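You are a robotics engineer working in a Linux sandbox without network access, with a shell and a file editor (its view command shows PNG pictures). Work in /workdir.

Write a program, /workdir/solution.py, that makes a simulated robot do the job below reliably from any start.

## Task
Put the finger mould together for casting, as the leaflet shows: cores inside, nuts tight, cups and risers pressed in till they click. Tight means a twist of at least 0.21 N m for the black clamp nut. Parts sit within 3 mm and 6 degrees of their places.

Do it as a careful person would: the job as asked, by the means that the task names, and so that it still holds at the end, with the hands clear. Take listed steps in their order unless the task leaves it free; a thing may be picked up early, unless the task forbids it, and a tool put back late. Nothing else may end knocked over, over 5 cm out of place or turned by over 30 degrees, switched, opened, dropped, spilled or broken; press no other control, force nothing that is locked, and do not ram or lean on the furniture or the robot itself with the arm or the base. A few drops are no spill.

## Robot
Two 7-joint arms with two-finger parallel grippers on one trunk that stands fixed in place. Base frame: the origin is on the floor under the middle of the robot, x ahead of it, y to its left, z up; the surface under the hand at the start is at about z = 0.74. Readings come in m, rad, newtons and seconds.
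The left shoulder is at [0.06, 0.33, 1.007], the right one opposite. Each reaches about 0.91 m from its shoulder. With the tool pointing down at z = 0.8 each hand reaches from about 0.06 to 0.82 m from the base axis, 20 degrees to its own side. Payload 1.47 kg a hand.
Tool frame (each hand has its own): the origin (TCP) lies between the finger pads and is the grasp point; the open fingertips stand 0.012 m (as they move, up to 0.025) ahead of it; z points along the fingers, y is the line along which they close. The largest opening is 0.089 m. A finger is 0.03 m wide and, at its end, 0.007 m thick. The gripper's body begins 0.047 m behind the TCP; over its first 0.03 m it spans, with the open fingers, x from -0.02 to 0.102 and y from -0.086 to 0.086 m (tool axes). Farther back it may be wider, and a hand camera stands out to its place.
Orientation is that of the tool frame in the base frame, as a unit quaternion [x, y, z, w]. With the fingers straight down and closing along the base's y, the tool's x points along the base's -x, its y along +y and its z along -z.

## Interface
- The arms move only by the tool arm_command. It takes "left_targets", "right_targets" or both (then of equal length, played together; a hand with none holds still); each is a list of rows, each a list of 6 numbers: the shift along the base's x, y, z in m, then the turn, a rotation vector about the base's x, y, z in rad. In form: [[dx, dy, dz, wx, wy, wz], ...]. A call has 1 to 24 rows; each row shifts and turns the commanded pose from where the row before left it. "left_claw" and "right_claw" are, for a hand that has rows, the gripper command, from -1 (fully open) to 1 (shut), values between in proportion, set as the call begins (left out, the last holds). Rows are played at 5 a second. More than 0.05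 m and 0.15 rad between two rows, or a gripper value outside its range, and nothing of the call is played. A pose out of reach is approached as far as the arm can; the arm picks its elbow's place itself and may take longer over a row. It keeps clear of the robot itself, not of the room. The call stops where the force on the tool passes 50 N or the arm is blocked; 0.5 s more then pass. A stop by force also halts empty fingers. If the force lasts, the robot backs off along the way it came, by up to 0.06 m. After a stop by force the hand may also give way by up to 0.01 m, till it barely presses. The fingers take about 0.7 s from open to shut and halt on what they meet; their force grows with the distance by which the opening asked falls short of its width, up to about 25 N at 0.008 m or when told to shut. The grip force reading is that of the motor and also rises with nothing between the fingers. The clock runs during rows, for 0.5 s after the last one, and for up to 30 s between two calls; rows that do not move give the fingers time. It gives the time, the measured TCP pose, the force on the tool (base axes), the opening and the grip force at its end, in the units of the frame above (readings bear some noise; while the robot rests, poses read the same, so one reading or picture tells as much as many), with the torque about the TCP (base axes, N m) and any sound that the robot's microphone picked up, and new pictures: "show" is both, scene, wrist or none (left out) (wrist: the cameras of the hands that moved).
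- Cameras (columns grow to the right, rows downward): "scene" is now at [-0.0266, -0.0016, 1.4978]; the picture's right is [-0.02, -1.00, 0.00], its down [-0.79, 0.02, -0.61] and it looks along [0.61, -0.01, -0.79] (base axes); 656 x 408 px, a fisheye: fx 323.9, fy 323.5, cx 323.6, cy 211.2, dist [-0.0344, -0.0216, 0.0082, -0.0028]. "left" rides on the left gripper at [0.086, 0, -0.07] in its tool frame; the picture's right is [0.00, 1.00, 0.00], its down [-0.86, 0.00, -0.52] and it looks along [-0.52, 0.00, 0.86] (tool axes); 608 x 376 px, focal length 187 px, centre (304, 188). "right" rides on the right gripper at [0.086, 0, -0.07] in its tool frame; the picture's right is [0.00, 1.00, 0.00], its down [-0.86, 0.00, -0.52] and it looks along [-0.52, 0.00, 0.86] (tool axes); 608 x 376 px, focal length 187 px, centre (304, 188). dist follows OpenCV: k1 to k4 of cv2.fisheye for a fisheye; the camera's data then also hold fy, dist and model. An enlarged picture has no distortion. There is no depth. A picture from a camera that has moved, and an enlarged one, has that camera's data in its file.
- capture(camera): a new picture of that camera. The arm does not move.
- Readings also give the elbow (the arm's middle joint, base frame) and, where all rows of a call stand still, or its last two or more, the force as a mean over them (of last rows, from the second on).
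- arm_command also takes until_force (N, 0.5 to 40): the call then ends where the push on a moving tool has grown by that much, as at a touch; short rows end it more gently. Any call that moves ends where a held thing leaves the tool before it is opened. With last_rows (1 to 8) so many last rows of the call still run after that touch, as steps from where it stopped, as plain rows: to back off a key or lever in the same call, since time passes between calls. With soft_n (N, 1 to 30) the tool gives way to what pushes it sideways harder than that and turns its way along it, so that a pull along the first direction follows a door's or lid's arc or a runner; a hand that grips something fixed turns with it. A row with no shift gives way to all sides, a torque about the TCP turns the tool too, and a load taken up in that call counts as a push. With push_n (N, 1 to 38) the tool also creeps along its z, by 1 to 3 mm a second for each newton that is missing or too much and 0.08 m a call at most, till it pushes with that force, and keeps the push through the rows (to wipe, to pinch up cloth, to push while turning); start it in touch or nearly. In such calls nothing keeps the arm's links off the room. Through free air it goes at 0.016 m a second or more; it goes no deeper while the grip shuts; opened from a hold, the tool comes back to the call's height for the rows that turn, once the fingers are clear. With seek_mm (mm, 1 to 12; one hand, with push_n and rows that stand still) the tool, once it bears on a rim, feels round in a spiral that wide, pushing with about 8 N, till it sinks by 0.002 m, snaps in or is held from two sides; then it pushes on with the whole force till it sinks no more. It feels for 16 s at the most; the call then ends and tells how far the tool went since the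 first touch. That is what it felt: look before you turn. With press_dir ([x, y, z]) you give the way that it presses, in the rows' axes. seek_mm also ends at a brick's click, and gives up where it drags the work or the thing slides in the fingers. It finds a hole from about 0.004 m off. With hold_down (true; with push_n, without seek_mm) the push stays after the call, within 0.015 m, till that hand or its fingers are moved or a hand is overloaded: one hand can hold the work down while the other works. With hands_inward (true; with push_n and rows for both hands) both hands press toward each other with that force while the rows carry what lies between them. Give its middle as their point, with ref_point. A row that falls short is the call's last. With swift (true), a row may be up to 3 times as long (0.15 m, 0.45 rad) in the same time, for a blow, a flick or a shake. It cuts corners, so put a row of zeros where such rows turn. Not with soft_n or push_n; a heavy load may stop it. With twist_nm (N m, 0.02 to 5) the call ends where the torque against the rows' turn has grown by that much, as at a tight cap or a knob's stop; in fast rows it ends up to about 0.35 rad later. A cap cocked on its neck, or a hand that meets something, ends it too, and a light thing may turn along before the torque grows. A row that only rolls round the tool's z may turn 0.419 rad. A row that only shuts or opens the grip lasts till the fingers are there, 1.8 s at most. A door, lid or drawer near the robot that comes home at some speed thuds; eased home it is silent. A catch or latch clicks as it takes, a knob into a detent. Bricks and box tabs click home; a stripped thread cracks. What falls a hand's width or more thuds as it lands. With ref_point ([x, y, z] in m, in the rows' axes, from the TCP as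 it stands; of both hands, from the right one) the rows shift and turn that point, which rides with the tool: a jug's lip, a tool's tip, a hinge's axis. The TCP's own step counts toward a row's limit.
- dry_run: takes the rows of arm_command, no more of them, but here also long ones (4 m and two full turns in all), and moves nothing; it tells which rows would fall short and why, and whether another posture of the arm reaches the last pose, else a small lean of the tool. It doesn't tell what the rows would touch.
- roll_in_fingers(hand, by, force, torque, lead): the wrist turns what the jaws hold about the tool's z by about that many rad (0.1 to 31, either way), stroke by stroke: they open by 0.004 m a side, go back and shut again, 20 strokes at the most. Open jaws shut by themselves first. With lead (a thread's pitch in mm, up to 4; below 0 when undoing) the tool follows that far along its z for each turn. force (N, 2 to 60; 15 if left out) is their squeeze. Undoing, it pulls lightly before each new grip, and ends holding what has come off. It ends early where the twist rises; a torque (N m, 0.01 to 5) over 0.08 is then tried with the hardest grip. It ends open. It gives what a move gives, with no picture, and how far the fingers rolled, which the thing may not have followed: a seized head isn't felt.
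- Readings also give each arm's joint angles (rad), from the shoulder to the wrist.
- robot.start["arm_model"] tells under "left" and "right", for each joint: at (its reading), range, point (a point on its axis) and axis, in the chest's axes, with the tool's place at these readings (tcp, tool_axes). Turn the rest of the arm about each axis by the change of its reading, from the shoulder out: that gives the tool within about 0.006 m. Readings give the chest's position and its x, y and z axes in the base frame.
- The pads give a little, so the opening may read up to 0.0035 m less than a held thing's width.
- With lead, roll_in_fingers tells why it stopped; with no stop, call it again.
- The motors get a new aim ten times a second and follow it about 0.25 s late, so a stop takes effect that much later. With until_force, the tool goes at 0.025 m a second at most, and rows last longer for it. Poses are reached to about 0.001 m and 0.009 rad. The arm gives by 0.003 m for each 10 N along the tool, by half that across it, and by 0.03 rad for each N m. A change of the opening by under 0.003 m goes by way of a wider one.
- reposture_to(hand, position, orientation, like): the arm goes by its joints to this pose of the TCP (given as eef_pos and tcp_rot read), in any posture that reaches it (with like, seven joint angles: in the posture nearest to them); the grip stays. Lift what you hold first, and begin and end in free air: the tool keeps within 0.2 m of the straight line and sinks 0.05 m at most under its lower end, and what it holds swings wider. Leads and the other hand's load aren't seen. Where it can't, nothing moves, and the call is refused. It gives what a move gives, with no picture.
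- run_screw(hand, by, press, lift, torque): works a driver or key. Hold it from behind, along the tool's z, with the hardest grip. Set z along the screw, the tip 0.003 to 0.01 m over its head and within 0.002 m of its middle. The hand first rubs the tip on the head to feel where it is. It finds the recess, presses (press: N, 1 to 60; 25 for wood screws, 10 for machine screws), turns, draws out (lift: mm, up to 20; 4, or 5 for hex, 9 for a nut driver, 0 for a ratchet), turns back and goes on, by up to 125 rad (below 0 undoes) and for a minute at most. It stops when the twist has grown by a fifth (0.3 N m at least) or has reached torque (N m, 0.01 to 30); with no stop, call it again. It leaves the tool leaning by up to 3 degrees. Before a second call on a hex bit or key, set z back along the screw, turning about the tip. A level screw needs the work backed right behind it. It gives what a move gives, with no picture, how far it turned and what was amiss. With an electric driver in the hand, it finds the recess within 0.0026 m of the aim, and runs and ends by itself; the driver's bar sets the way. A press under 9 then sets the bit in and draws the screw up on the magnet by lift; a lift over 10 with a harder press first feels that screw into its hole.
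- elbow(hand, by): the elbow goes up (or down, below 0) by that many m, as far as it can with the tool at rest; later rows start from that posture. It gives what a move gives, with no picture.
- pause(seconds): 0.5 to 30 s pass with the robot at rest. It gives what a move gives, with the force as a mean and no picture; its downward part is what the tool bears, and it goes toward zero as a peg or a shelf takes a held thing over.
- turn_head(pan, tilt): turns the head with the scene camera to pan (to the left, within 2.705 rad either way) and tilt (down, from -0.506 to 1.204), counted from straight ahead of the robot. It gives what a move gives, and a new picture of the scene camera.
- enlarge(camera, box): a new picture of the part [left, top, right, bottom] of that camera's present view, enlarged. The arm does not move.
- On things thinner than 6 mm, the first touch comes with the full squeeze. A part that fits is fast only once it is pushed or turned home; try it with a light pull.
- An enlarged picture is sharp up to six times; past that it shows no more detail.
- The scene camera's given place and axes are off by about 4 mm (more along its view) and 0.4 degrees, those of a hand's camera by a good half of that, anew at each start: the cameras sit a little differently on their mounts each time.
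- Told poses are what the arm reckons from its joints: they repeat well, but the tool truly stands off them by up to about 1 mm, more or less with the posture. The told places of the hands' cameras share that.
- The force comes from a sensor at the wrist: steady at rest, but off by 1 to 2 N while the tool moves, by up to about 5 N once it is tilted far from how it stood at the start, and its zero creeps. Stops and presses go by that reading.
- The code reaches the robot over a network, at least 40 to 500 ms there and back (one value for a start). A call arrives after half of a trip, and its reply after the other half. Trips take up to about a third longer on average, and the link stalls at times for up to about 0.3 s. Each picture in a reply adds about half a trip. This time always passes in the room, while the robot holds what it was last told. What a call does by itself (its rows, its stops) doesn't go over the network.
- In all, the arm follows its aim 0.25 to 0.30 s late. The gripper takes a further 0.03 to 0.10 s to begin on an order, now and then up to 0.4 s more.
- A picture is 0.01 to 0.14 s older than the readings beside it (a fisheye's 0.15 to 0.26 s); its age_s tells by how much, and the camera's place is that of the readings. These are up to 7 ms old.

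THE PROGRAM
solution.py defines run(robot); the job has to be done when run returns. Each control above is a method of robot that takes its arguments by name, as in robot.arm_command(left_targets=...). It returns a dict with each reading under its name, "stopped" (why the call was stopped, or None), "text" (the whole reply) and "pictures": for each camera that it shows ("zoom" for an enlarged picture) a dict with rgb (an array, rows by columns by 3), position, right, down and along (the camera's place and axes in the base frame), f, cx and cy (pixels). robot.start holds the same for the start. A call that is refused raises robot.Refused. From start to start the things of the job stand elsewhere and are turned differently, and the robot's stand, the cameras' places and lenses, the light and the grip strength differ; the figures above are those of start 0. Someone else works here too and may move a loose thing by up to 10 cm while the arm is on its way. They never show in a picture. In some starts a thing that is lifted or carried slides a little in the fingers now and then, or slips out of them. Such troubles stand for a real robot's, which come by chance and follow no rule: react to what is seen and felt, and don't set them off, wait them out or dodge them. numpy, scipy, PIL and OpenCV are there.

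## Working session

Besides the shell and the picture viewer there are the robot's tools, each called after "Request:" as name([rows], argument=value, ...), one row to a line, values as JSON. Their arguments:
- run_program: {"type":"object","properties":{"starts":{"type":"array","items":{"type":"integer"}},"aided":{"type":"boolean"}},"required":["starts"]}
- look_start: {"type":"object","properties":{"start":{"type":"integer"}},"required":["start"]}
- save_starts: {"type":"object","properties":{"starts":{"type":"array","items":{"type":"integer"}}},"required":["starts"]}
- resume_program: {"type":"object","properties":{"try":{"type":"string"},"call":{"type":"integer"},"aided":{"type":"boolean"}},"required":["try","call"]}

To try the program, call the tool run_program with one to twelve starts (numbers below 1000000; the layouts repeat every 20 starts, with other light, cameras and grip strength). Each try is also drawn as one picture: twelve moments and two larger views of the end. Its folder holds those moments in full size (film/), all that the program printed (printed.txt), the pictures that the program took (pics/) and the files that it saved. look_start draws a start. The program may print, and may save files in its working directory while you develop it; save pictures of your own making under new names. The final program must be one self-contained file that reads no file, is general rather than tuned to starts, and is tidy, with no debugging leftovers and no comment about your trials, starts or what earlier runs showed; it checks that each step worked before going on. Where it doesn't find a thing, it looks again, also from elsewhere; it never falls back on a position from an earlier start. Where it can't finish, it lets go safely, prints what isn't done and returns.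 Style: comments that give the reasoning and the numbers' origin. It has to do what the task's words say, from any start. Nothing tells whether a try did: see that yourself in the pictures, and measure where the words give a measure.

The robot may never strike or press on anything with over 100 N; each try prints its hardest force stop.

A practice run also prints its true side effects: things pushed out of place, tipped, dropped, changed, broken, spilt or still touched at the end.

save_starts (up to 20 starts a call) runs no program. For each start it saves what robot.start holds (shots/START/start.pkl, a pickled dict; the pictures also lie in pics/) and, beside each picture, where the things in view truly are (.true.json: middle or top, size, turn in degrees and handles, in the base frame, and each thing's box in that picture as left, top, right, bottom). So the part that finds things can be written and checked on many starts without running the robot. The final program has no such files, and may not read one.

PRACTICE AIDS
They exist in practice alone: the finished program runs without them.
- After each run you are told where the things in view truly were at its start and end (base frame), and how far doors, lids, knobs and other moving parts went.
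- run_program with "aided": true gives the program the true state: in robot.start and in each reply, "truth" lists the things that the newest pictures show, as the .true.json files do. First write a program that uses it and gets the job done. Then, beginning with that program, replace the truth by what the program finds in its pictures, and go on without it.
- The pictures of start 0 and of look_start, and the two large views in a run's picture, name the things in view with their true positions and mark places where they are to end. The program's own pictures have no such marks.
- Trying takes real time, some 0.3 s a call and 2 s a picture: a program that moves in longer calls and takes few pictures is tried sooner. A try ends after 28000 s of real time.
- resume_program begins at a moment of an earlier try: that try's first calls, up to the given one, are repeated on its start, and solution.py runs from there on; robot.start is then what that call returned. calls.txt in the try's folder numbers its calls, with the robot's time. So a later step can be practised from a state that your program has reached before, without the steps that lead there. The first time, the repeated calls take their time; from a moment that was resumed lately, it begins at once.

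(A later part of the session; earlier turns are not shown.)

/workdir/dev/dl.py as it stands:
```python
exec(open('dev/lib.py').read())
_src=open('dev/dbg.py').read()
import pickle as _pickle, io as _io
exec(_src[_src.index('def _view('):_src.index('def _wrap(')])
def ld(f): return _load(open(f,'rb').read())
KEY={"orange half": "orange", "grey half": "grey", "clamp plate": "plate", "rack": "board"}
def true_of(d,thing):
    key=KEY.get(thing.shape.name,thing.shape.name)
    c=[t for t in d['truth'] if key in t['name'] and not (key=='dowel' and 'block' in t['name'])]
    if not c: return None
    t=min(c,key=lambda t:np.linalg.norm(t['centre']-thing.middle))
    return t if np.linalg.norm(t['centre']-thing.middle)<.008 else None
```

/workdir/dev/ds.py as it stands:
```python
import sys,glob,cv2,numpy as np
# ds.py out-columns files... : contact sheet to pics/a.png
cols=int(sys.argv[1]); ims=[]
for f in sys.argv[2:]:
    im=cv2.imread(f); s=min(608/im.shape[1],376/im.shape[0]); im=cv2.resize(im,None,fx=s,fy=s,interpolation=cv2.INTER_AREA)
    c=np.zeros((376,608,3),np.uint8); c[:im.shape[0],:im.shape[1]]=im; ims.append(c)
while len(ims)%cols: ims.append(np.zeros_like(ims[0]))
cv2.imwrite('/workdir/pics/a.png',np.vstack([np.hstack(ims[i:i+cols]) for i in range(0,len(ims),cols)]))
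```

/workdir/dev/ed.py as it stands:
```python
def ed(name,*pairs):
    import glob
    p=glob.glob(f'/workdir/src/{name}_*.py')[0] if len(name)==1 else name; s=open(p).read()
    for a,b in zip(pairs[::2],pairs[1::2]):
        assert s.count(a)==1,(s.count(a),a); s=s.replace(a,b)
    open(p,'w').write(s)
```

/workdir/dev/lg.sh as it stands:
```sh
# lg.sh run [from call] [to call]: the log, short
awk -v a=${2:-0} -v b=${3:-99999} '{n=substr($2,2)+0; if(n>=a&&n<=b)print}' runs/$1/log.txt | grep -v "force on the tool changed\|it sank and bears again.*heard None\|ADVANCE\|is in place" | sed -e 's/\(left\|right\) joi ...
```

Request:
run_program(starts=[6,11,14,8], aided=true)

```text
start 6: the program ran to its end; ended at 1590 s after 619 calls; force stops 0; side effects: none; picture: runs/018_start6/film.png
truly, at the start (base frame, m): clamp plate middle [0.475, 0.155, 0.773], turned -90.0 degrees; orange mould half middle [0.328, 0.411, 0.748], turned -84.0 degrees; grey mould half middle [0.512, 0.403, 0.748], turned -107.0 degrees; finger core middle [0.329, 0.268, 0.757], turned -82.0 degrees; finger core middle [0.382, -0.249, 0.748], turned 113.0 degrees; finger core middle [0.411, -0.139, 0.764], turned 27.0 degrees; steel dowel middle [0.359, 0.148, 0.758], turned -59.0 degrees; clamp washer middle [0.284, 0.258, 0.744], turned -86.0 degrees; steel dowel middle [0.39, 0.045, 0.758], turned 155.0 degrees; clamp washer middle [0.359, 0.106, 0.744], turned 152.0 degrees; pouring cup middle [0.492, -0.245, 0.758], turned -94.0 degrees; vent riser middle [0.423, -0.018, 0.77], turned -4.0 degrees; pouring cup middle [0.393, 0.106, 0.758], turned 3.0 degrees; vent riser middle [0.35, 0.007, 0.761], turned 72.0 degrees; pouring cup middle [0.572, -0.156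, 0.758], turned -3.0 degrees; vent riser middle [0.581, 0.063, 0.761], turned -61.0 degrees
truly, at the end (base frame, m): clamp plate middle [0.475, 0.155, 0.773], turned -90.0 degrees; orange mould half middle [0.475, 0.155, 0.758], turned -90.0 degrees; grey mould half middle [0.512, 0.403, 0.748], turned -107.0 degrees; finger core middle [0.597, 0.271, 0.747], turned 89.0 degrees; finger core middle [0.468, 0.189, 0.768], turned -90.0 degrees; finger core middle [0.399, -0.141, 0.755], turned 2.0 degrees; steel dowel middle [0.517, 0.099, 0.768], turned -75.0 degrees; clamp washer middle [0.284, 0.258, 0.744], turned -86.0 degrees; steel dowel middle [0.518, 0.211, 0.768], turned -174.0 degrees; clamp washer middle [0.359, 0.106, 0.744], turned 152.0 degrees; pouring cup middle [0.492, -0.245, 0.758], turned -94.0 degrees; vent riser middle [0.423, -0.018, 0.77], turned -4.0 degrees; pouring cup middle [0.329, 0.275, 0.758], turned 19.0 degrees; vent riser middle [0.35, 0.007, 0.761], turned 72.0 degrees; pouring cup middle [0.572, -0.156, 0.758], turned -3.0 degrees; vent riser middle [0.581, 0.063, 0.761], turned -61.0 degrees
moving a core out of the way
moving a cup out of the way
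core: it isn't where it seemed to be
core: no grasp is in reach
core: no hand can get at it
core: no hand can get at it
core: no hand can get at it
core: no hand can get at it
core: no hand can get at it
core: no hand can get at it
core: no hand can get at it
core: no hand can get at it
core: no hand can get at it
giving up: no hand can get at it
not done: 2 x core, 1 x grey half, 2 x washer, 2 x nut, 3 x cup, 3 x riser

start 11: the program ran to its end; ended at 748 s after 379 calls; force stops 0; side effects: none; picture: runs/018_start11/film.png
truly, at the start (base frame, m): clamp plate middle [0.429, 0.031, 0.773], turned -92.0 degrees; orange mould half middle [0.285, 0.255, 0.748], turned -90.0 degrees; grey mould half middle [0.471, 0.28, 0.748], turned -88.0 degrees; finger core middle [0.257, -0.117, 0.752], turned 140.0 degrees; finger core middle [0.433, -0.116, 0.747], turned -2.0 degrees; finger core middle [0.49, -0.386, 0.758], turned 12.0 degrees; steel dowel middle [0.302, 0.03, 0.758], turned -29.0 degrees; clamp washer middle [0.224, 0.105, 0.744], turned -81.0 degrees; clamp washer middle [0.276, -0.09, 0.744], turned 138.0 degrees; pouring cup middle [0.557, -0.313, 0.758], turned -141.0 degrees; vent riser middle [0.234, -0.286, 0.755], turned 86.0 degrees; pouring cup middle [0.337, -0.33, 0.767], turned 35.0 degrees; vent riser middle [0.551, 0.068, 0.761], turned 125.0 degrees; pouring cup middle [0.532, -0.069, 0.758], turned 147.0 degrees; vent riser middle [0.445, -0.37, 0.761], turned 120.0 degrees; black clamp nut middle [0.319, 0.11, 0.75], turned -14.0 degrees
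truly, at the end (base frame, m): clamp plate middle [0.429, 0.031, 0.773], turned -92.0 degrees; orange mould half middle [0.429, 0.03, 0.758], turned -92.0 degrees; grey mould half middle [0.471, 0.28, 0.748], turned -88.0 degrees; finger core middle [0.489, -0.108, 0.747], turned 179.0 degrees; finger core middle [0.584, 0.247, 0.747], turned 90.0 degrees; finger core middle [0.418, -0.003, 0.768], turned -92.0 degrees; steel dowel middle [0.469, -0.027, 0.768], turned -46.0 degrees; clamp washer middle [0.224, 0.105, 0.744], turned -81.0 degrees; clamp washer middle [0.276, -0.09, 0.744], turned 138.0 degrees; pouring cup middle [0.557, -0.313, 0.758], turned -141.0 degrees; vent riser middle [0.234, -0.286, 0.755], turned 86.0 degrees; pouring cup middle [0.337, -0.33, 0.767], turned 35.0 degrees; vent riser middle [0.551, 0.068, 0.761], turned 125.0 degrees; pouring cup middle [0.532, -0.069, 0.758], turned 147.0 degrees; vent riser middle [0.445, -0.37, 0.761], turned 120.0 degrees; black clamp nut middle [0.319, 0.11, 0.75], turned -14.0 degrees
core: no hand can get at it
core: no hand can get at it
core: no hand can get at it
core: no hand can get at it
core: no hand can get at it
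core: no hand can get at it
core: no hand can get at it
core: no hand can get at it
core: no hand can get at it
core: no hand can get at it
core: no hand can get at it
giving up: no hand can get at it
not done: 2 x core, 1 x grey half, 2 x washer, 2 x nut, 3 x cup, 3 x riser

start 14: the program ran to its end; ended at 1064 s after 418 calls; force stops 0; side effects: none; picture: runs/018_start14/film.png
truly, at the start (base frame, m): clamp plate middle [0.525, 0.105, 0.773], turned -90.0 degrees; orange mould half middle [0.364, 0.376, 0.748], turned -91.0 degrees; grey mould half middle [0.557, 0.348, 0.748], turned -101.0 degrees; finger core middle [0.401, -0.106, 0.767], turned -93.0 degrees; finger core middle [0.407, -0.24, 0.756], turned 105.0 degrees; finger core middle [0.544, -0.292, 0.747], turned 164.0 degrees; steel dowel middle [0.433, 0.195, 0.758], turned 2.0 degrees; clamp washer middle [0.366, 0.222, 0.744], turned 0.0 degrees; steel dowel middle [0.31, 0.206, 0.758], turned -9.0 degrees; clamp washer middle [0.43, 0.023, 0.744], turned -42.0 degrees; pouring cup middle [0.684, -0.199, 0.758], turned -117.0 degrees; vent riser middle [0.352, 0.003, 0.761], turned -124.0 degrees; pouring cup middle [0.619, 0.084, 0.758], turned -37.0 degrees; vent riser middle [0.39, -0.016, 0.761], turned 45.0 degrees; pouring cup middle [0.445, -0.049, 0.752], turned -27.0 degrees; vent riser middle [0.624, 0.037, 0.761], turned -59.0 degrees
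truly, at the end (base frame, m): clamp plate middle [0.525, 0.105, 0.773], turned -90.0 degrees; orange mould half middle [0.525, 0.105, 0.758], turned -90.0 degrees; grey mould half middle [0.557, 0.348, 0.748], turned -101.0 degrees; finger core middle [0.517, 0.105, 0.768], turned -90.0 degrees; finger core middle [0.516, 0.071, 0.768], turned -90.0 degrees; finger core middle [0.653, -0.092, 0.747], turned 121.0 degrees; steel dowel middle [0.567, 0.161, 0.768], turned 13.0 degrees; clamp washer middle [0.366, 0.222, 0.744], turned 0.0 degrees; steel dowel middle [0.567, 0.049, 0.768], turned -38.0 degrees; clamp washer middle [0.43, 0.023, 0.744], turned -42.0 degrees; pouring cup middle [0.684, -0.199, 0.758], turned -117.0 degrees; vent riser middle [0.352, 0.003, 0.761], turned -124.0 degrees; pouring cup middle [0.619, 0.084, 0.758], turned -37.0 degrees; vent riser middle [0.39, -0.016, 0.761], turned 45.0 degrees; pouring cup middle [0.445, -0.049, 0.752], turned -27.0 degrees; black clamp nut middle [0.428, 0.141, 0.75], turned -108.0 degrees
core: the core has left the fingers
core: no hand can get at it
core: no hand can get at it
core: no hand can get at it
core: no hand can get at it
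core: no hand can get at it
core: no hand can get at it
core: no hand can get at it
core: no hand can get at it
core: no hand can get at it
core: no hand can get at it
giving up: no hand can get at it
not done: 1 x core, 1 x grey half, 2 x washer, 2 x nut, 3 x cup, 3 x riser

start 8: the program ran to its end; ended at 2245 s after 919 calls; force stops 0; side effects: none; picture: runs/018_start8/film.png
truly, at the start (base frame, m): clamp plate middle [0.425, 0.055, 0.773], turned -90.0 degrees; orange mould half middle [0.279, 0.319, 0.748], turned -77.0 degrees; grey mould half middle [0.477, 0.291, 0.748], turned 102.0 degrees; finger core middle [0.301, -0.074, 0.754], turned -7.0 degrees; finger core middle [0.302, 0.072, 0.748], turned 10.0 degrees; finger core middle [0.475, -0.227, 0.768], turned 4.0 degrees; steel dowel middle [0.233, -0.052, 0.758], turned 20.0 degrees; clamp washer middle [0.236, 0.145, 0.744], turned -120.0 degrees; steel dowel middle [0.532, 0.147, 0.758], turned 68.0 degrees; clamp washer middle [0.525, 0.079, 0.744], turned 17.0 degrees; pouring cup middle [0.543, -0.202, 0.758], turned -176.0 degrees; vent riser middle [0.509, 0.047, 0.746], turned 150.0 degrees; pouring cup middle [0.54, -0.285, 0.758], turned -121.0 degrees; vent riser middle [0.347, -0.11, 0.755], turned -90.0 degrees; pouring cup middle [0.539, -0.155, 0.758], turned -114.0 degrees; vent riser middle [0.387, -0.337, 0.761], turned -42.0 degrees
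truly, at the end (base frame, m): clamp plate middle [0.425, 0.055, 0.773], turned -90.0 degrees; orange mould half middle [0.425, 0.056, 0.758], turned -90.0 degrees; grey mould half middle [0.425, 0.056, 0.774], turned -90.0 degrees; finger core middle [0.417, 0.056, 0.768], turned -90.0 degrees; finger core middle [0.417, 0.09, 0.768], turned -90.0 degrees; finger core middle [0.417, 0.022, 0.768], turned -90.0 degrees; steel dowel middle [0.467, 0.0, 0.768], turned 68.0 degrees; clamp washer middle [0.425, -0.028, 0.786], turned 2.0 degrees; pouring cup middle [0.397, 0.09, 0.794], turned -89.0 degrees; vent riser middle [0.343, 0.266, 0.746], turned -150.0 degrees; pouring cup middle [0.397, 0.056, 0.794], turned -77.0 degrees; vent riser middle [0.459, 0.09, 0.797], turned -156.0 degrees; pouring cup middle [0.397, 0.022, 0.794], turned -100.0 degrees; black clamp nut middle [0.425, -0.028, 0.801], turned 103.0 degrees; black clamp nut middle [0.425, 0.138, 0.801], turned 23.0 degrees; red hose plug middle [0.469, -0.633, 0.746], turned -90.0 degrees
moving a riser out of the way
orange half: the orange half has left the fingers
orange half: it isn't where it seemed to be
orange half: it isn't where it seemed to be
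orange half: it isn't where it seemed to be
orange half: it isn't where it seemed to be
moving a nut out of the way
the core didn't go home; it stopped 6.5 mm short
nut: it isn't where it seemed to be
riser: the fingers didn't close on it
riser: the fingers didn't close on it
riser: no hand can get at it
riser: no hand can get at it
riser: no hand can get at it
riser: no hand can get at it
riser: no hand can get at it
riser: no hand can get at it
riser: no hand can get at it
riser: no hand can get at it
riser: no hand can get at it
giving up: no hand can get at it
not done: 1 x riser
```

```bash
cd /workdir
for s in 11 14; do echo == $s; sh dev/lg.sh 018_start$s | grep "core\|roll\|SET\|PRINT\|dry\|lower\|in hand" | grep -v "stock\|find_near\|comb" | awk '/no hand/{n++} n<1' | sed 's/ F \[.*//' | grep -v "^ *[0-9]* c[0-9]* \(lower\|in hand\).*open 0.0\(38\|09\|1 \)" | tail -42; done
```

```text
== 11
 73 c33 roll [[2.86, 1.48, 1.94, 2.19], [2.6, 1.73, 1.6, 1.9]]
 73 c33 seen core 0.94 [432.2 -118.4 747.2] yaw 83.4 z [0.014, 1.0, -0.027] moved [-0.23 0.25 1.39] true[-0.78 -0.19 0.14]
 88 c39 roll [[2.83, 1.32, 1.94, 2.16], [2.41, 1.64, 1.58, 1.62]]
 88 c39 seen core 0.91 [258.4 -115.4 751.6] yaw 157.7 z [-0.628, -0.778, -0.023] moved [-0.01 -0.14 0.68] true[0.06 -0.16 -0.45]
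 105 c47 roll [[2.7, 1.48, 1.93, 2.22], [2.67, 1.36, 2.28, 1.42]]
 105 c47 seen core 0.87 [489.3 -385.7 756.4] yaw 11.9 z [0.059, -0.147, 0.987] moved [-10.57 7.26 13.77] true[-0.59 0.01 0.54]
 135 c67 lower short 40.1 off [0.33 -0.5 ]
 167 c87 lower short 0.1 off [0.46 0.34]
 191 c106 lower short 0.5 off [0.24 0. ]
 194 c109 TAKE core [489.3 -385.7 756.4] yaw 11.9 z [0.059, -0.147, 0.987]
 205 c113 seen core 0.88 [490.8 -385.7 756.3] yaw 12.3 z [0.031, -0.146, 0.989] moved [1.45 -0.02 -0.05] true[0.87 -0.01 0.49]
 219 c123 in hand 0.85 shift [-0.74 0.03 -0.16] turn [0.35 5.24 -0.84] open 0.016 true[-1.43 0.46 0.92]
 224 c125 lower short 0.8 off [0.03 0.11]
 227 c128 TAKE core [432.2 -118.4 747.2] yaw 83.4 z [0.014, 1.0, -0.027]
 244 c134 seen core 0.84 [429. -119.3 745.1] yaw 32.8 z [0.025, 1.0, -0.018] moved [-3.17 -0.93 -2.11] true[-3.95 -1.12 -1.97]
 255 c142 SET DOWN [585.2 243. 747.9] yaw 180.0 z [-1.0, 0.0, -0.0] cost 15.9 tool [585.2 224. 769.9] yaw 90.0
 265 c146 lower short -1.7 off [0.48 -0.05]
 268 c148 TAKE core [585.2 243. 747.9] yaw 180.0 z [-1.0, 0.0, -0.0]
 275 c152 roll [[2.67, 2.38, 1.91, 1.97], [2.55, 1.85, 1.71, 1.57]]
 275 c152 seen core 0.85 [584.8 245.2 747.4] yaw 15.0 z [-1.0, 0.01, 0.017] moved [-0.37 2.21 -0.44] true[-1.37 -1.79 0.46]
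 288 c158 seen core 0.93 [585.6 247.7 742.9] yaw -117.8 z [-1.0, -0.002, -0.02] moved [0.76 2.53 -4.56] true[-0.61 0.74 -4.1 ]
== 14
 85 c32 roll [[2.72, 1.53, 2.01, 1.97], [2.41, 1.51, 1.62, 1.62]]
 85 c32 seen core 0.88 [543.3 -291.8 747.4] yaw -112.0 z [-0.267, -0.963, 0.026] moved [-3.85 -0.02 1.94] true[-1.33 -1.87 0.44]
 93 c36 roll [[2.57, 2.03, 1.7, 1.56], [2.7, 1.53, 2.51, 1.42]]
 93 c36 seen core 0.80 [400.2 -106.9 765.3] yaw -92.3 z [-0.02, -0.019, 1.0] moved [-0.17 -1.68 -1.42] true[-0.88 -0.96 0.47]
 112 c42 roll [[2.76, 1.51, 1.88, 2.13], [2.47, 1.4, 1.7, 1.56]]
 112 c42 seen core 0.89 [407.9 -240.4 756. ] yaw 166.2 z [-0.965, -0.263, 0.022] moved [-3.94 0.26 2.84] true[-1.18 -1.02 0.09]
 162 c64 lower short 40.1 off [0.32 -0.09]
 204 c84 lower short 0.0 off [0.31 0.18]
 245 c105 lower short -0.2 off [0.09 0.25]
 248 c108 TAKE core [400.2 -106.9 765.3] yaw -92.3 z [-0.02, -0.019, 1.0]
 262 c112 seen core 0.82 [400.6 -105.6 763.4] yaw -93.0 z [0.018, -0.008, 1.0] moved [0.47 1.35 -1.89] true[-0.41 0.39 -1.42]
 274 c119 PRINT core: the core has left the fingers
 322 c135 roll [[2.62, 2.14, 1.74, 1.59], [2.67, 1.27, 2.48, 1.42]]
 322 c135 seen core 0.82 [399.5 -106.2 765.2] yaw -92.6 z [-0.02, -0.017, 1.0] moved [0.23 -1.36 -1.54] true[-0.53 -0.28 0.43]
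 322 c135 TAKE core [399.5 -106.2 765.2] yaw -92.6 z [-0.02, -0.017, 1.0]
 341 c141 seen core 0.80 [399.3 -105.5 764.9] yaw -93.3 z [-0.012, -0.004, 1.0] moved [-0.18 0.8 -0.32] true[-0.71 0.52 0.11]
 358 c152 in hand 0.82 shift [-0.31 0.02 0.04] turn [1.42 1.74 -3.86] open 0.016 true[-0.88 0.51 0.42]
 364 c154 lower short 0.4 off [0.55 0.24]
 368 c157 TAKE core [407.9 -240.4 756. ] yaw 166.2 z [-0.965, -0.263, 0.022]
 382 c162 seen core 0.91 [410.8 -239.6 755.3] yaw 24.3 z [-0.968, -0.238, -0.08] moved [2.83 0.86 -0.95] true[1.65 -0.16 -0.85]
 402 c171 SET DOWN [407.5 -171. 756.7] yaw 180.0 z [-0.242, 0.0, 0.97] cost 7.2 tool [426.2 -113. 782. ] yaw -0.0 z [-0.515, 0.0, -0.857]
 408 c173 in hand 0.85 shift [-0.74 0.09 -0.23] turn [-1.12 -11.44 -3.01] open 0.0156 true[-0.38 0.63 -0.53]
 414 c175 lower short -0.2 off [0.54 0.01]
 418 c177 TAKE core [407. -171. 755.] yaw 180.0
 424 c181 roll [[2.82, 2.4, 2.15, 1.59], [2.68, 1.45, 2.69, 1.63]]
 424 c181 seen core 0.92 [409. -170.7 754.4] yaw -179.4 z [-0.025, -0.002, 1.0] moved [1.91 0.33 -0.62] true[-0.09 1.33 -0.41]
 430 c185 seen core 0.80 [410.3 -170.7 754.1] yaw 179.9 z [-0.008, -0.009, 1.0] moved [1.36 -0. -0.31] true[1.27 1.33 -0.72]
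 447 c195 in hand 0.82 shift [-0.68 0.06 -0.17] turn [1.05 8.95 4.37] open 0.016 true[-0.8 0.8 0.14]
 455 c197 lower short 0.7 off [0.88 -0.72]
 458 c200 TAKE core [543.3 -291.8 747.4] yaw -112.0 z [-0.267, -0.963, 0.026]
 468 c203 . dry right hand would fall short: row 15, 16, 17, 18, 19 (row 15: joint 7 at its end (1 is at the shoulder); short by 0.008 m and 0.122 rad; another posture of
 470 c205 . dry right hand would fall short: row 15, 16, 17, 18, 19 (row 15: joint 7 at its end (1 is at the shoulder); short by 0.008 m and 0.122 rad; another posture of
 476 c209 seen core 0.89 [544.2 -290.6 744.9] yaw -20.6 z [-0.277, -0.961, 0.002] moved [0.94 1.17 -2.5 ] true[-0.39 -0.7 -2.06]
 491 c216 SET DOWN [653.9 -88.9 747.9] yaw -150.0 z [-0.866, -0.5, 0.0] cost 16.5 tool [655.9 -92.4 769.9] yaw -60.0
 502 c220 lower short 0.0 off [0.28 0.5 ]
 506 c222 TAKE core [653.9 -88.9 747.9] yaw -150.0 z [-0.866, -0.5, 0.0]
 515 c227 roll [[2.8, 1.6, 1.95, 2.06], [2.5, 1.39, 1.56, 1.5]]
 515 c227 seen core 0.90 [654.2 -91.2 747.4] yaw -160.1 z [-0.861, -0.509, 0.015] moved [0.33 -2.29 -0.47] true[-0.67 -0.29 0.43]
 532 c234 seen core 0.92 [654.9 -90.5 744.9] yaw -112.2 z [-0.865, -0.502, 0.018] moved [0.69 0.67 -2.46] true[0.02 0.38 -2.04]
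 549 c241 seen core 0.87 [655.7 -91.8 746.3] yaw -138.2 z [-0.866, -0.501, 0.009] moved [0.77 -1.27 1.4 ] true[0.79 -0.89 -0.64]
 564 c247 seen core 0.88 [655.4 -91.2 742.8] yaw -61.2 z [-0.864, -0.503, 0.001] moved [-0.32 0.63 -3.59] true[0.48 -0.26 -4.22]
```

```bash
cd /workdir; wc -l src/*.py; cat src/f_plan.py
```

```text
    92 src/a_geometry.py
   257 src/b_shapes.py
   203 src/c_vision.py
   317 src/d_find.py
   283 src/e_arm.py
   179 src/f_plan.py
   317 src/g_room.py
   385 src/h_job.py
  2033 total


# ---------------------------------------------------------------------------
# Planning: which hand takes a part, how, and whether it must be set down and
# taken anew on the way. Hands always come and go straight up and down.
# ---------------------------------------------------------------------------

# Room beside the part for each finger as it comes, and as it lets go.
SLACK_TO_TAKE, SLACK_TO_LEAVE = 4 * MM, 3 * MM
# Beyond this the wrist comes down to the table.
MOST_TILT = np.radians(51)
# Costs: of a grasp that only keeps each of the MARGINS, and of setting a part down to take it anew.
CROWDING, REGRASP = np.array([6, 2.5, 1, 0.3, 0]), 6


class Grip:
    """A way to hold a part: the middle of the fingertips (mm), the way the fingers point and the line on which
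    they close, in the part's frame. With a final grip the part can be put into the mould."""

    def __init__(self, tip, way, closing, width, cost=0.0, final=True):
        self.width, self.cost, self.final = width * MM, cost, final
        self.G = pose(np.array(tip) * MM - way * ahead(self.width), np.array([np.cross(closing, way), closing, way]).T)


def round_grips(width, most, table):
    """Grips across a round part. Each row has the angle between the fingers and the axis, how far the pads' one
    corner reaches past the axis, the height of their lowest corner, and the cost. The pads are 31 mm wide.
    Up to the angle most, a grip will do for putting the part in; a nut can only be spun about the tool's axis."""
    grips = []
    for angle, past, low, cost in table:
        sine, cosine = np.sin(np.radians(angle)), np.cos(np.radians(angle))
        tip = (15.5 * abs(cosine) - past, 0, low + 15.5 * sine)
        grips += [Grip(tip, -np.array([sine, 0, cosine]), side * EY, width, cost, angle <= most) for side in (1, -1)]
    return grips


def core_grips():
    # Only the head stands out of the mould. It is best held with the camera over the core's length.
    grips = []
    for (pitch, y), side in product([(0, -60), (0, -51), (0.2, -59), (-0.2, -61), (0.42, -58), (-0.42, -62)], (1, -1)):
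        cost = 1.5 * (side < 0) + 2 * abs(pitch) + 0.5 * (y > -55)
        grips.append(Grip((0, y, 4 + 3 * abs(pitch)), turn(EX * pitch) @ -EZ, side * EX, 16, cost))
    # Any way up, it can be moved by three of its ribs.
    for y, side in product((-19, 4, 26), (1, -1)):
        for way, closing, width in ((EZ, EX, 12.4), (-EZ, EX, 12.4), (EX, EZ, 10), (-EX, EZ, 10)):
            grips.append(Grip(3 * way + y * EY, way, side * closing, width, 0.3 + abs(y + 19) / 40, False))
    # To roll it, a corner of the head is held end to end, just short of the neck (4.9 mm from the axis).
    for angle, side in product(np.radians([45, -45, 135, -135]), (1, -1)):
        out = turn(EY * angle) @ EZ
        tip = 6.2 * out - 58 * EY + 3 * out * [1, 0, -1]
        grips.append(Grip(tip, -out, side * EY, 16, 1 + 3 * (out[2] < 0), False))
    return grips


# Standing parts are held by their upper end, which stays out of the mould. Lying ones are held at a slant with a
# corner of the pads, so that the hand leans about as far to take them as to set them upright. Past 90 degrees
# the grips are for a part that stands on its head.
EARS = [Grip((85 * side, 0, 2), -EZ, side * EY, 38) for side in (1, -1)]
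GRIPS = {
    ORANGE: EARS, GREY: EARS, CORE: core_grips(),
    DOWEL: round_grips(10, 40, [(0, 15.5, 21, 0), (20, 21, 20, 0.3), (35, 17.4, 19, 0.6), (40, 3.9, 9, 1),
                                (90, 3.9, 2.5, 1), (90, 3.9, 18, 2)]),
    WASHER: round_grips(28, 15, [(0, 15.5, 1.5, 0), (0, 25, 1.5, 1.5), (15, 23, 1.3, 1)]),
    NUT: round_grips(29.6, 0, [(0, 15.5, 8, 0), (20, 20, 5, 0.5), (42, 12, 1.5, 1), (90, 8, -2.5, 1), (138, 12, -2.3, 1)]),
    CUP: round_grips(26.9, 35, [(0, 15.5, 22, 0), (20, 21, 19, 0.3), (35, 12, 14, 0.5), (68, 9, 14, 1), (68, 9, 2, 2), (135, 12, 13.5, 1)]),
    RISER: round_grips(12.9, 43, [(0, 15.5, 26, 0), (20, 21, 24, 0.3), (35, 17.4, 22, 0.6), (43, 5.3, 12, 1),
                                  (90, 5.3, 10, 1), (90, 5.3, -8, 2), (90, 5.3, 26, 2), (137, 5.3, 8, 2)])}


def twins(shape):
    """The turns after which a part looks the same."""
    turns = spun(np.eye(4), {ORANGE: 1, GREY: 1, CORE: 1, NUT: 8}.get(shape, 24))
    ends = [np.eye(4)] + [turned(np.eye(4), EX * np.pi, shape.middle)] * (shape is DOWEL)
    return np.array([end @ T for end in ends for T in turns])


def ways_to_rest(shape):
    """Poses in which a part may be left on the table, each with three in which it may be let go for that:
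    a core or a cup that leans a little settles by itself, which spares the hand some tilt."""
    ways = []
    for tilt in TILTS.get(shape, (0,))[:4 if shape is CORE else 2]:
        leans = (0, 14, -14) if shape is CORE else (0, 10, 21) if tilt and shape is CUP else (0, 0, 0)
        count = 12 if tilt or shape in (CORE, ORANGE, GREY) else 1
        ways += zip(*(spun(resting(shape, tilt + lean), count) for lean in leans))
    return np.array(ways)


def crowding(tools, grip, slack, terrain):
    """The cost of the room that the gripper has at each of these poses; infinite where it has none."""
    points, room = gripper(grip.width, grip.width + 2 * slack)
    points = carry_each(np.float32(tools), np.float32(points))
    cost, left = np.full(len(tools), np.inf), np.arange(len(tools))
    for level in range(len(MARGINS)):
        left = left[np.all(points[left, :, 2] - room > terrain.under(points[left], level), 1)]
        cost[left] = CROWDING[level]
    return cost


class Move:
    """A hand with a grip on a part at pose T, and the cost of all that is then still to do."""

    def __init__(self, cost, hand, grip, T, final=False):
        self.cost, self.hand, self.grip, self.T, self.final = cost, hand, grip, T, final
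        self.tool = T @ grip.G


class Planner:
    """The cheapest chain of grips that takes a part to the goal; with no goal, to any free place (of those given)."""

    def __init__(self, shape, goal, terrain, spots, shunned):
        self.shape, self.goal, self.terrain, self.spots, self.shunned = shape, goal, terrain, spots, shunned
        self.grips, self.widened = GRIPS[shape], False
        # For each hand and grip: the cost from holding the part so, where it goes next, and whether that is the goal.
        size = len(SHOULDERS), len(self.grips)
        self.cost, self.next, self.final = np.full(size, np.inf), np.zeros((*size, 4, 4)), np.zeros(size, bool)
        if goal is not None:
            costs, poses = self.rate((goal @ twins(shape))[None], SLACK_TO_LEAVE, 2.5)
            self.cost, self.next = np.where([grip.final for grip in self.grips], costs[0], np.inf), poses[0]
            self.final[:] = True

    def rate(self, poses, slack, tilt_cost):
        """For each row of a part's poses, each hand and each grip: the least cost in the row, and its pose."""
        costs = np.full((*poses.shape[:2], len(SHOULDERS), len(self.grips)), np.inf)
        for g, grip in enumerate(self.grips):
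            tools = poses @ grip.G
            tilt = np.arccos(np.clip(-tools[..., 2, 2], -1, 1))
            # With one finger much lower than the other, the lower one meets the ground first.
            fair = (tilt < MOST_TILT) & (np.abs(tools[..., 2, 1]) < 0.47)
            tools = tools[fair]
            cost = crowding(tools, grip, slack, self.terrain) + tilt_cost * (tilt[fair] / (np.pi / 4)) ** 2
            for h, (name, shoulder) in enumerate(SHOULDERS.items()):
                total = cost + Posture(shoulder, tools).strain
                for hand, T, penalty in self.shunned:
                    near = (np.linalg.norm(tools[:, :3, 3] - T[:3, 3], axis=1) < 0.012) & (np.sum(tools[:, :3, :3] * T[:3, :3], (1, 2)) > 2.9)
                    total[near & (hand == name)] += penalty
                costs[fair, h, g] = total
        return costs.min(1), poses[np.arange(len(poses))[:, None, None], costs.argmin(1)]

    def widen(self):
        """Add the chains that lead over free places of the table, with up to three changes of grip."""
        self.widened, shape = True, self.shape
        ways = ways_to_rest(shape)
        leaving = np.array([pose(spot) @ ways for spot in self.spots()]).reshape(-1, 3, 4, 4)
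        under = self.terrain.under(carry_each(leaving[:, 0], shape.skin[::max(1, len(shape.skin) // 150)]), -1)
        leaving = leaving[np.ptp(under, axis=1) < 0.3 * MM]
        if not len(leaving):
            return
        stops, turns = leaving[:, 0], twins(shape)
        take = self.rate(stops[:, None] @ turns, SLACK_TO_TAKE, 1.5)[0] + [grip.cost for grip in self.grips]
        leaving = leaving if shape in (CORE, CUP) else leaving[:, :1]
        put, poses = self.rate((leaving[:, :, None] @ turns).reshape(len(stops), -1, 4, 4), SLACK_TO_LEAVE, 1.5)
        # Pegs stand on feet of 5 to 7 mm.
        put += REGRASP + 3 * (shape in (DOWEL, CUP, RISER)) * (stops[:, 2, 2, None, None] > 0.9)
        for _ in range(3):
            onward = (take + (0 if self.goal is None else self.cost)).min((1, 2))
            total = put + onward[:, None, None]
            better = total.min(0) < self.cost
            self.next[better] = np.take_along_axis(poses, total.argmin(0)[None, ..., None, None], 0)[0][better]
            self.cost[better], self.final[better] = total.min(0)[better], False

    def grasps(self, T):
        """For each hand and grip, the cost of taking the part at T, and which of its twin poses that is meant for."""
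        costs, poses = self.rate((T @ twins(self.shape))[None], SLACK_TO_TAKE, 1.5)
        return costs[0] + [grip.cost for grip in self.grips], poses[0]

    def take(self, T):
        """How to take the part that lies at T."""
        costs, poses = self.grasps(T)
        if not self.widened and (costs + self.cost).min() > REGRASP + costs.min():
            self.widen()
        h, g = np.unravel_index((costs + self.cost).argmin(), costs.shape)
        return Move((costs + self.cost)[h, g], list(SHOULDERS)[h], self.grips[g], poses[h, g])

    def put(self, hand, grip):
        """Where a part that is held so should go."""
        h, g = list(SHOULDERS).index(hand), self.grips.index(grip)
        if not self.widened and self.cost[h, g] > REGRASP:
            self.widen()
        return Move(self.cost[h, g], hand, grip, self.next[h, g], self.final[h, g])
```

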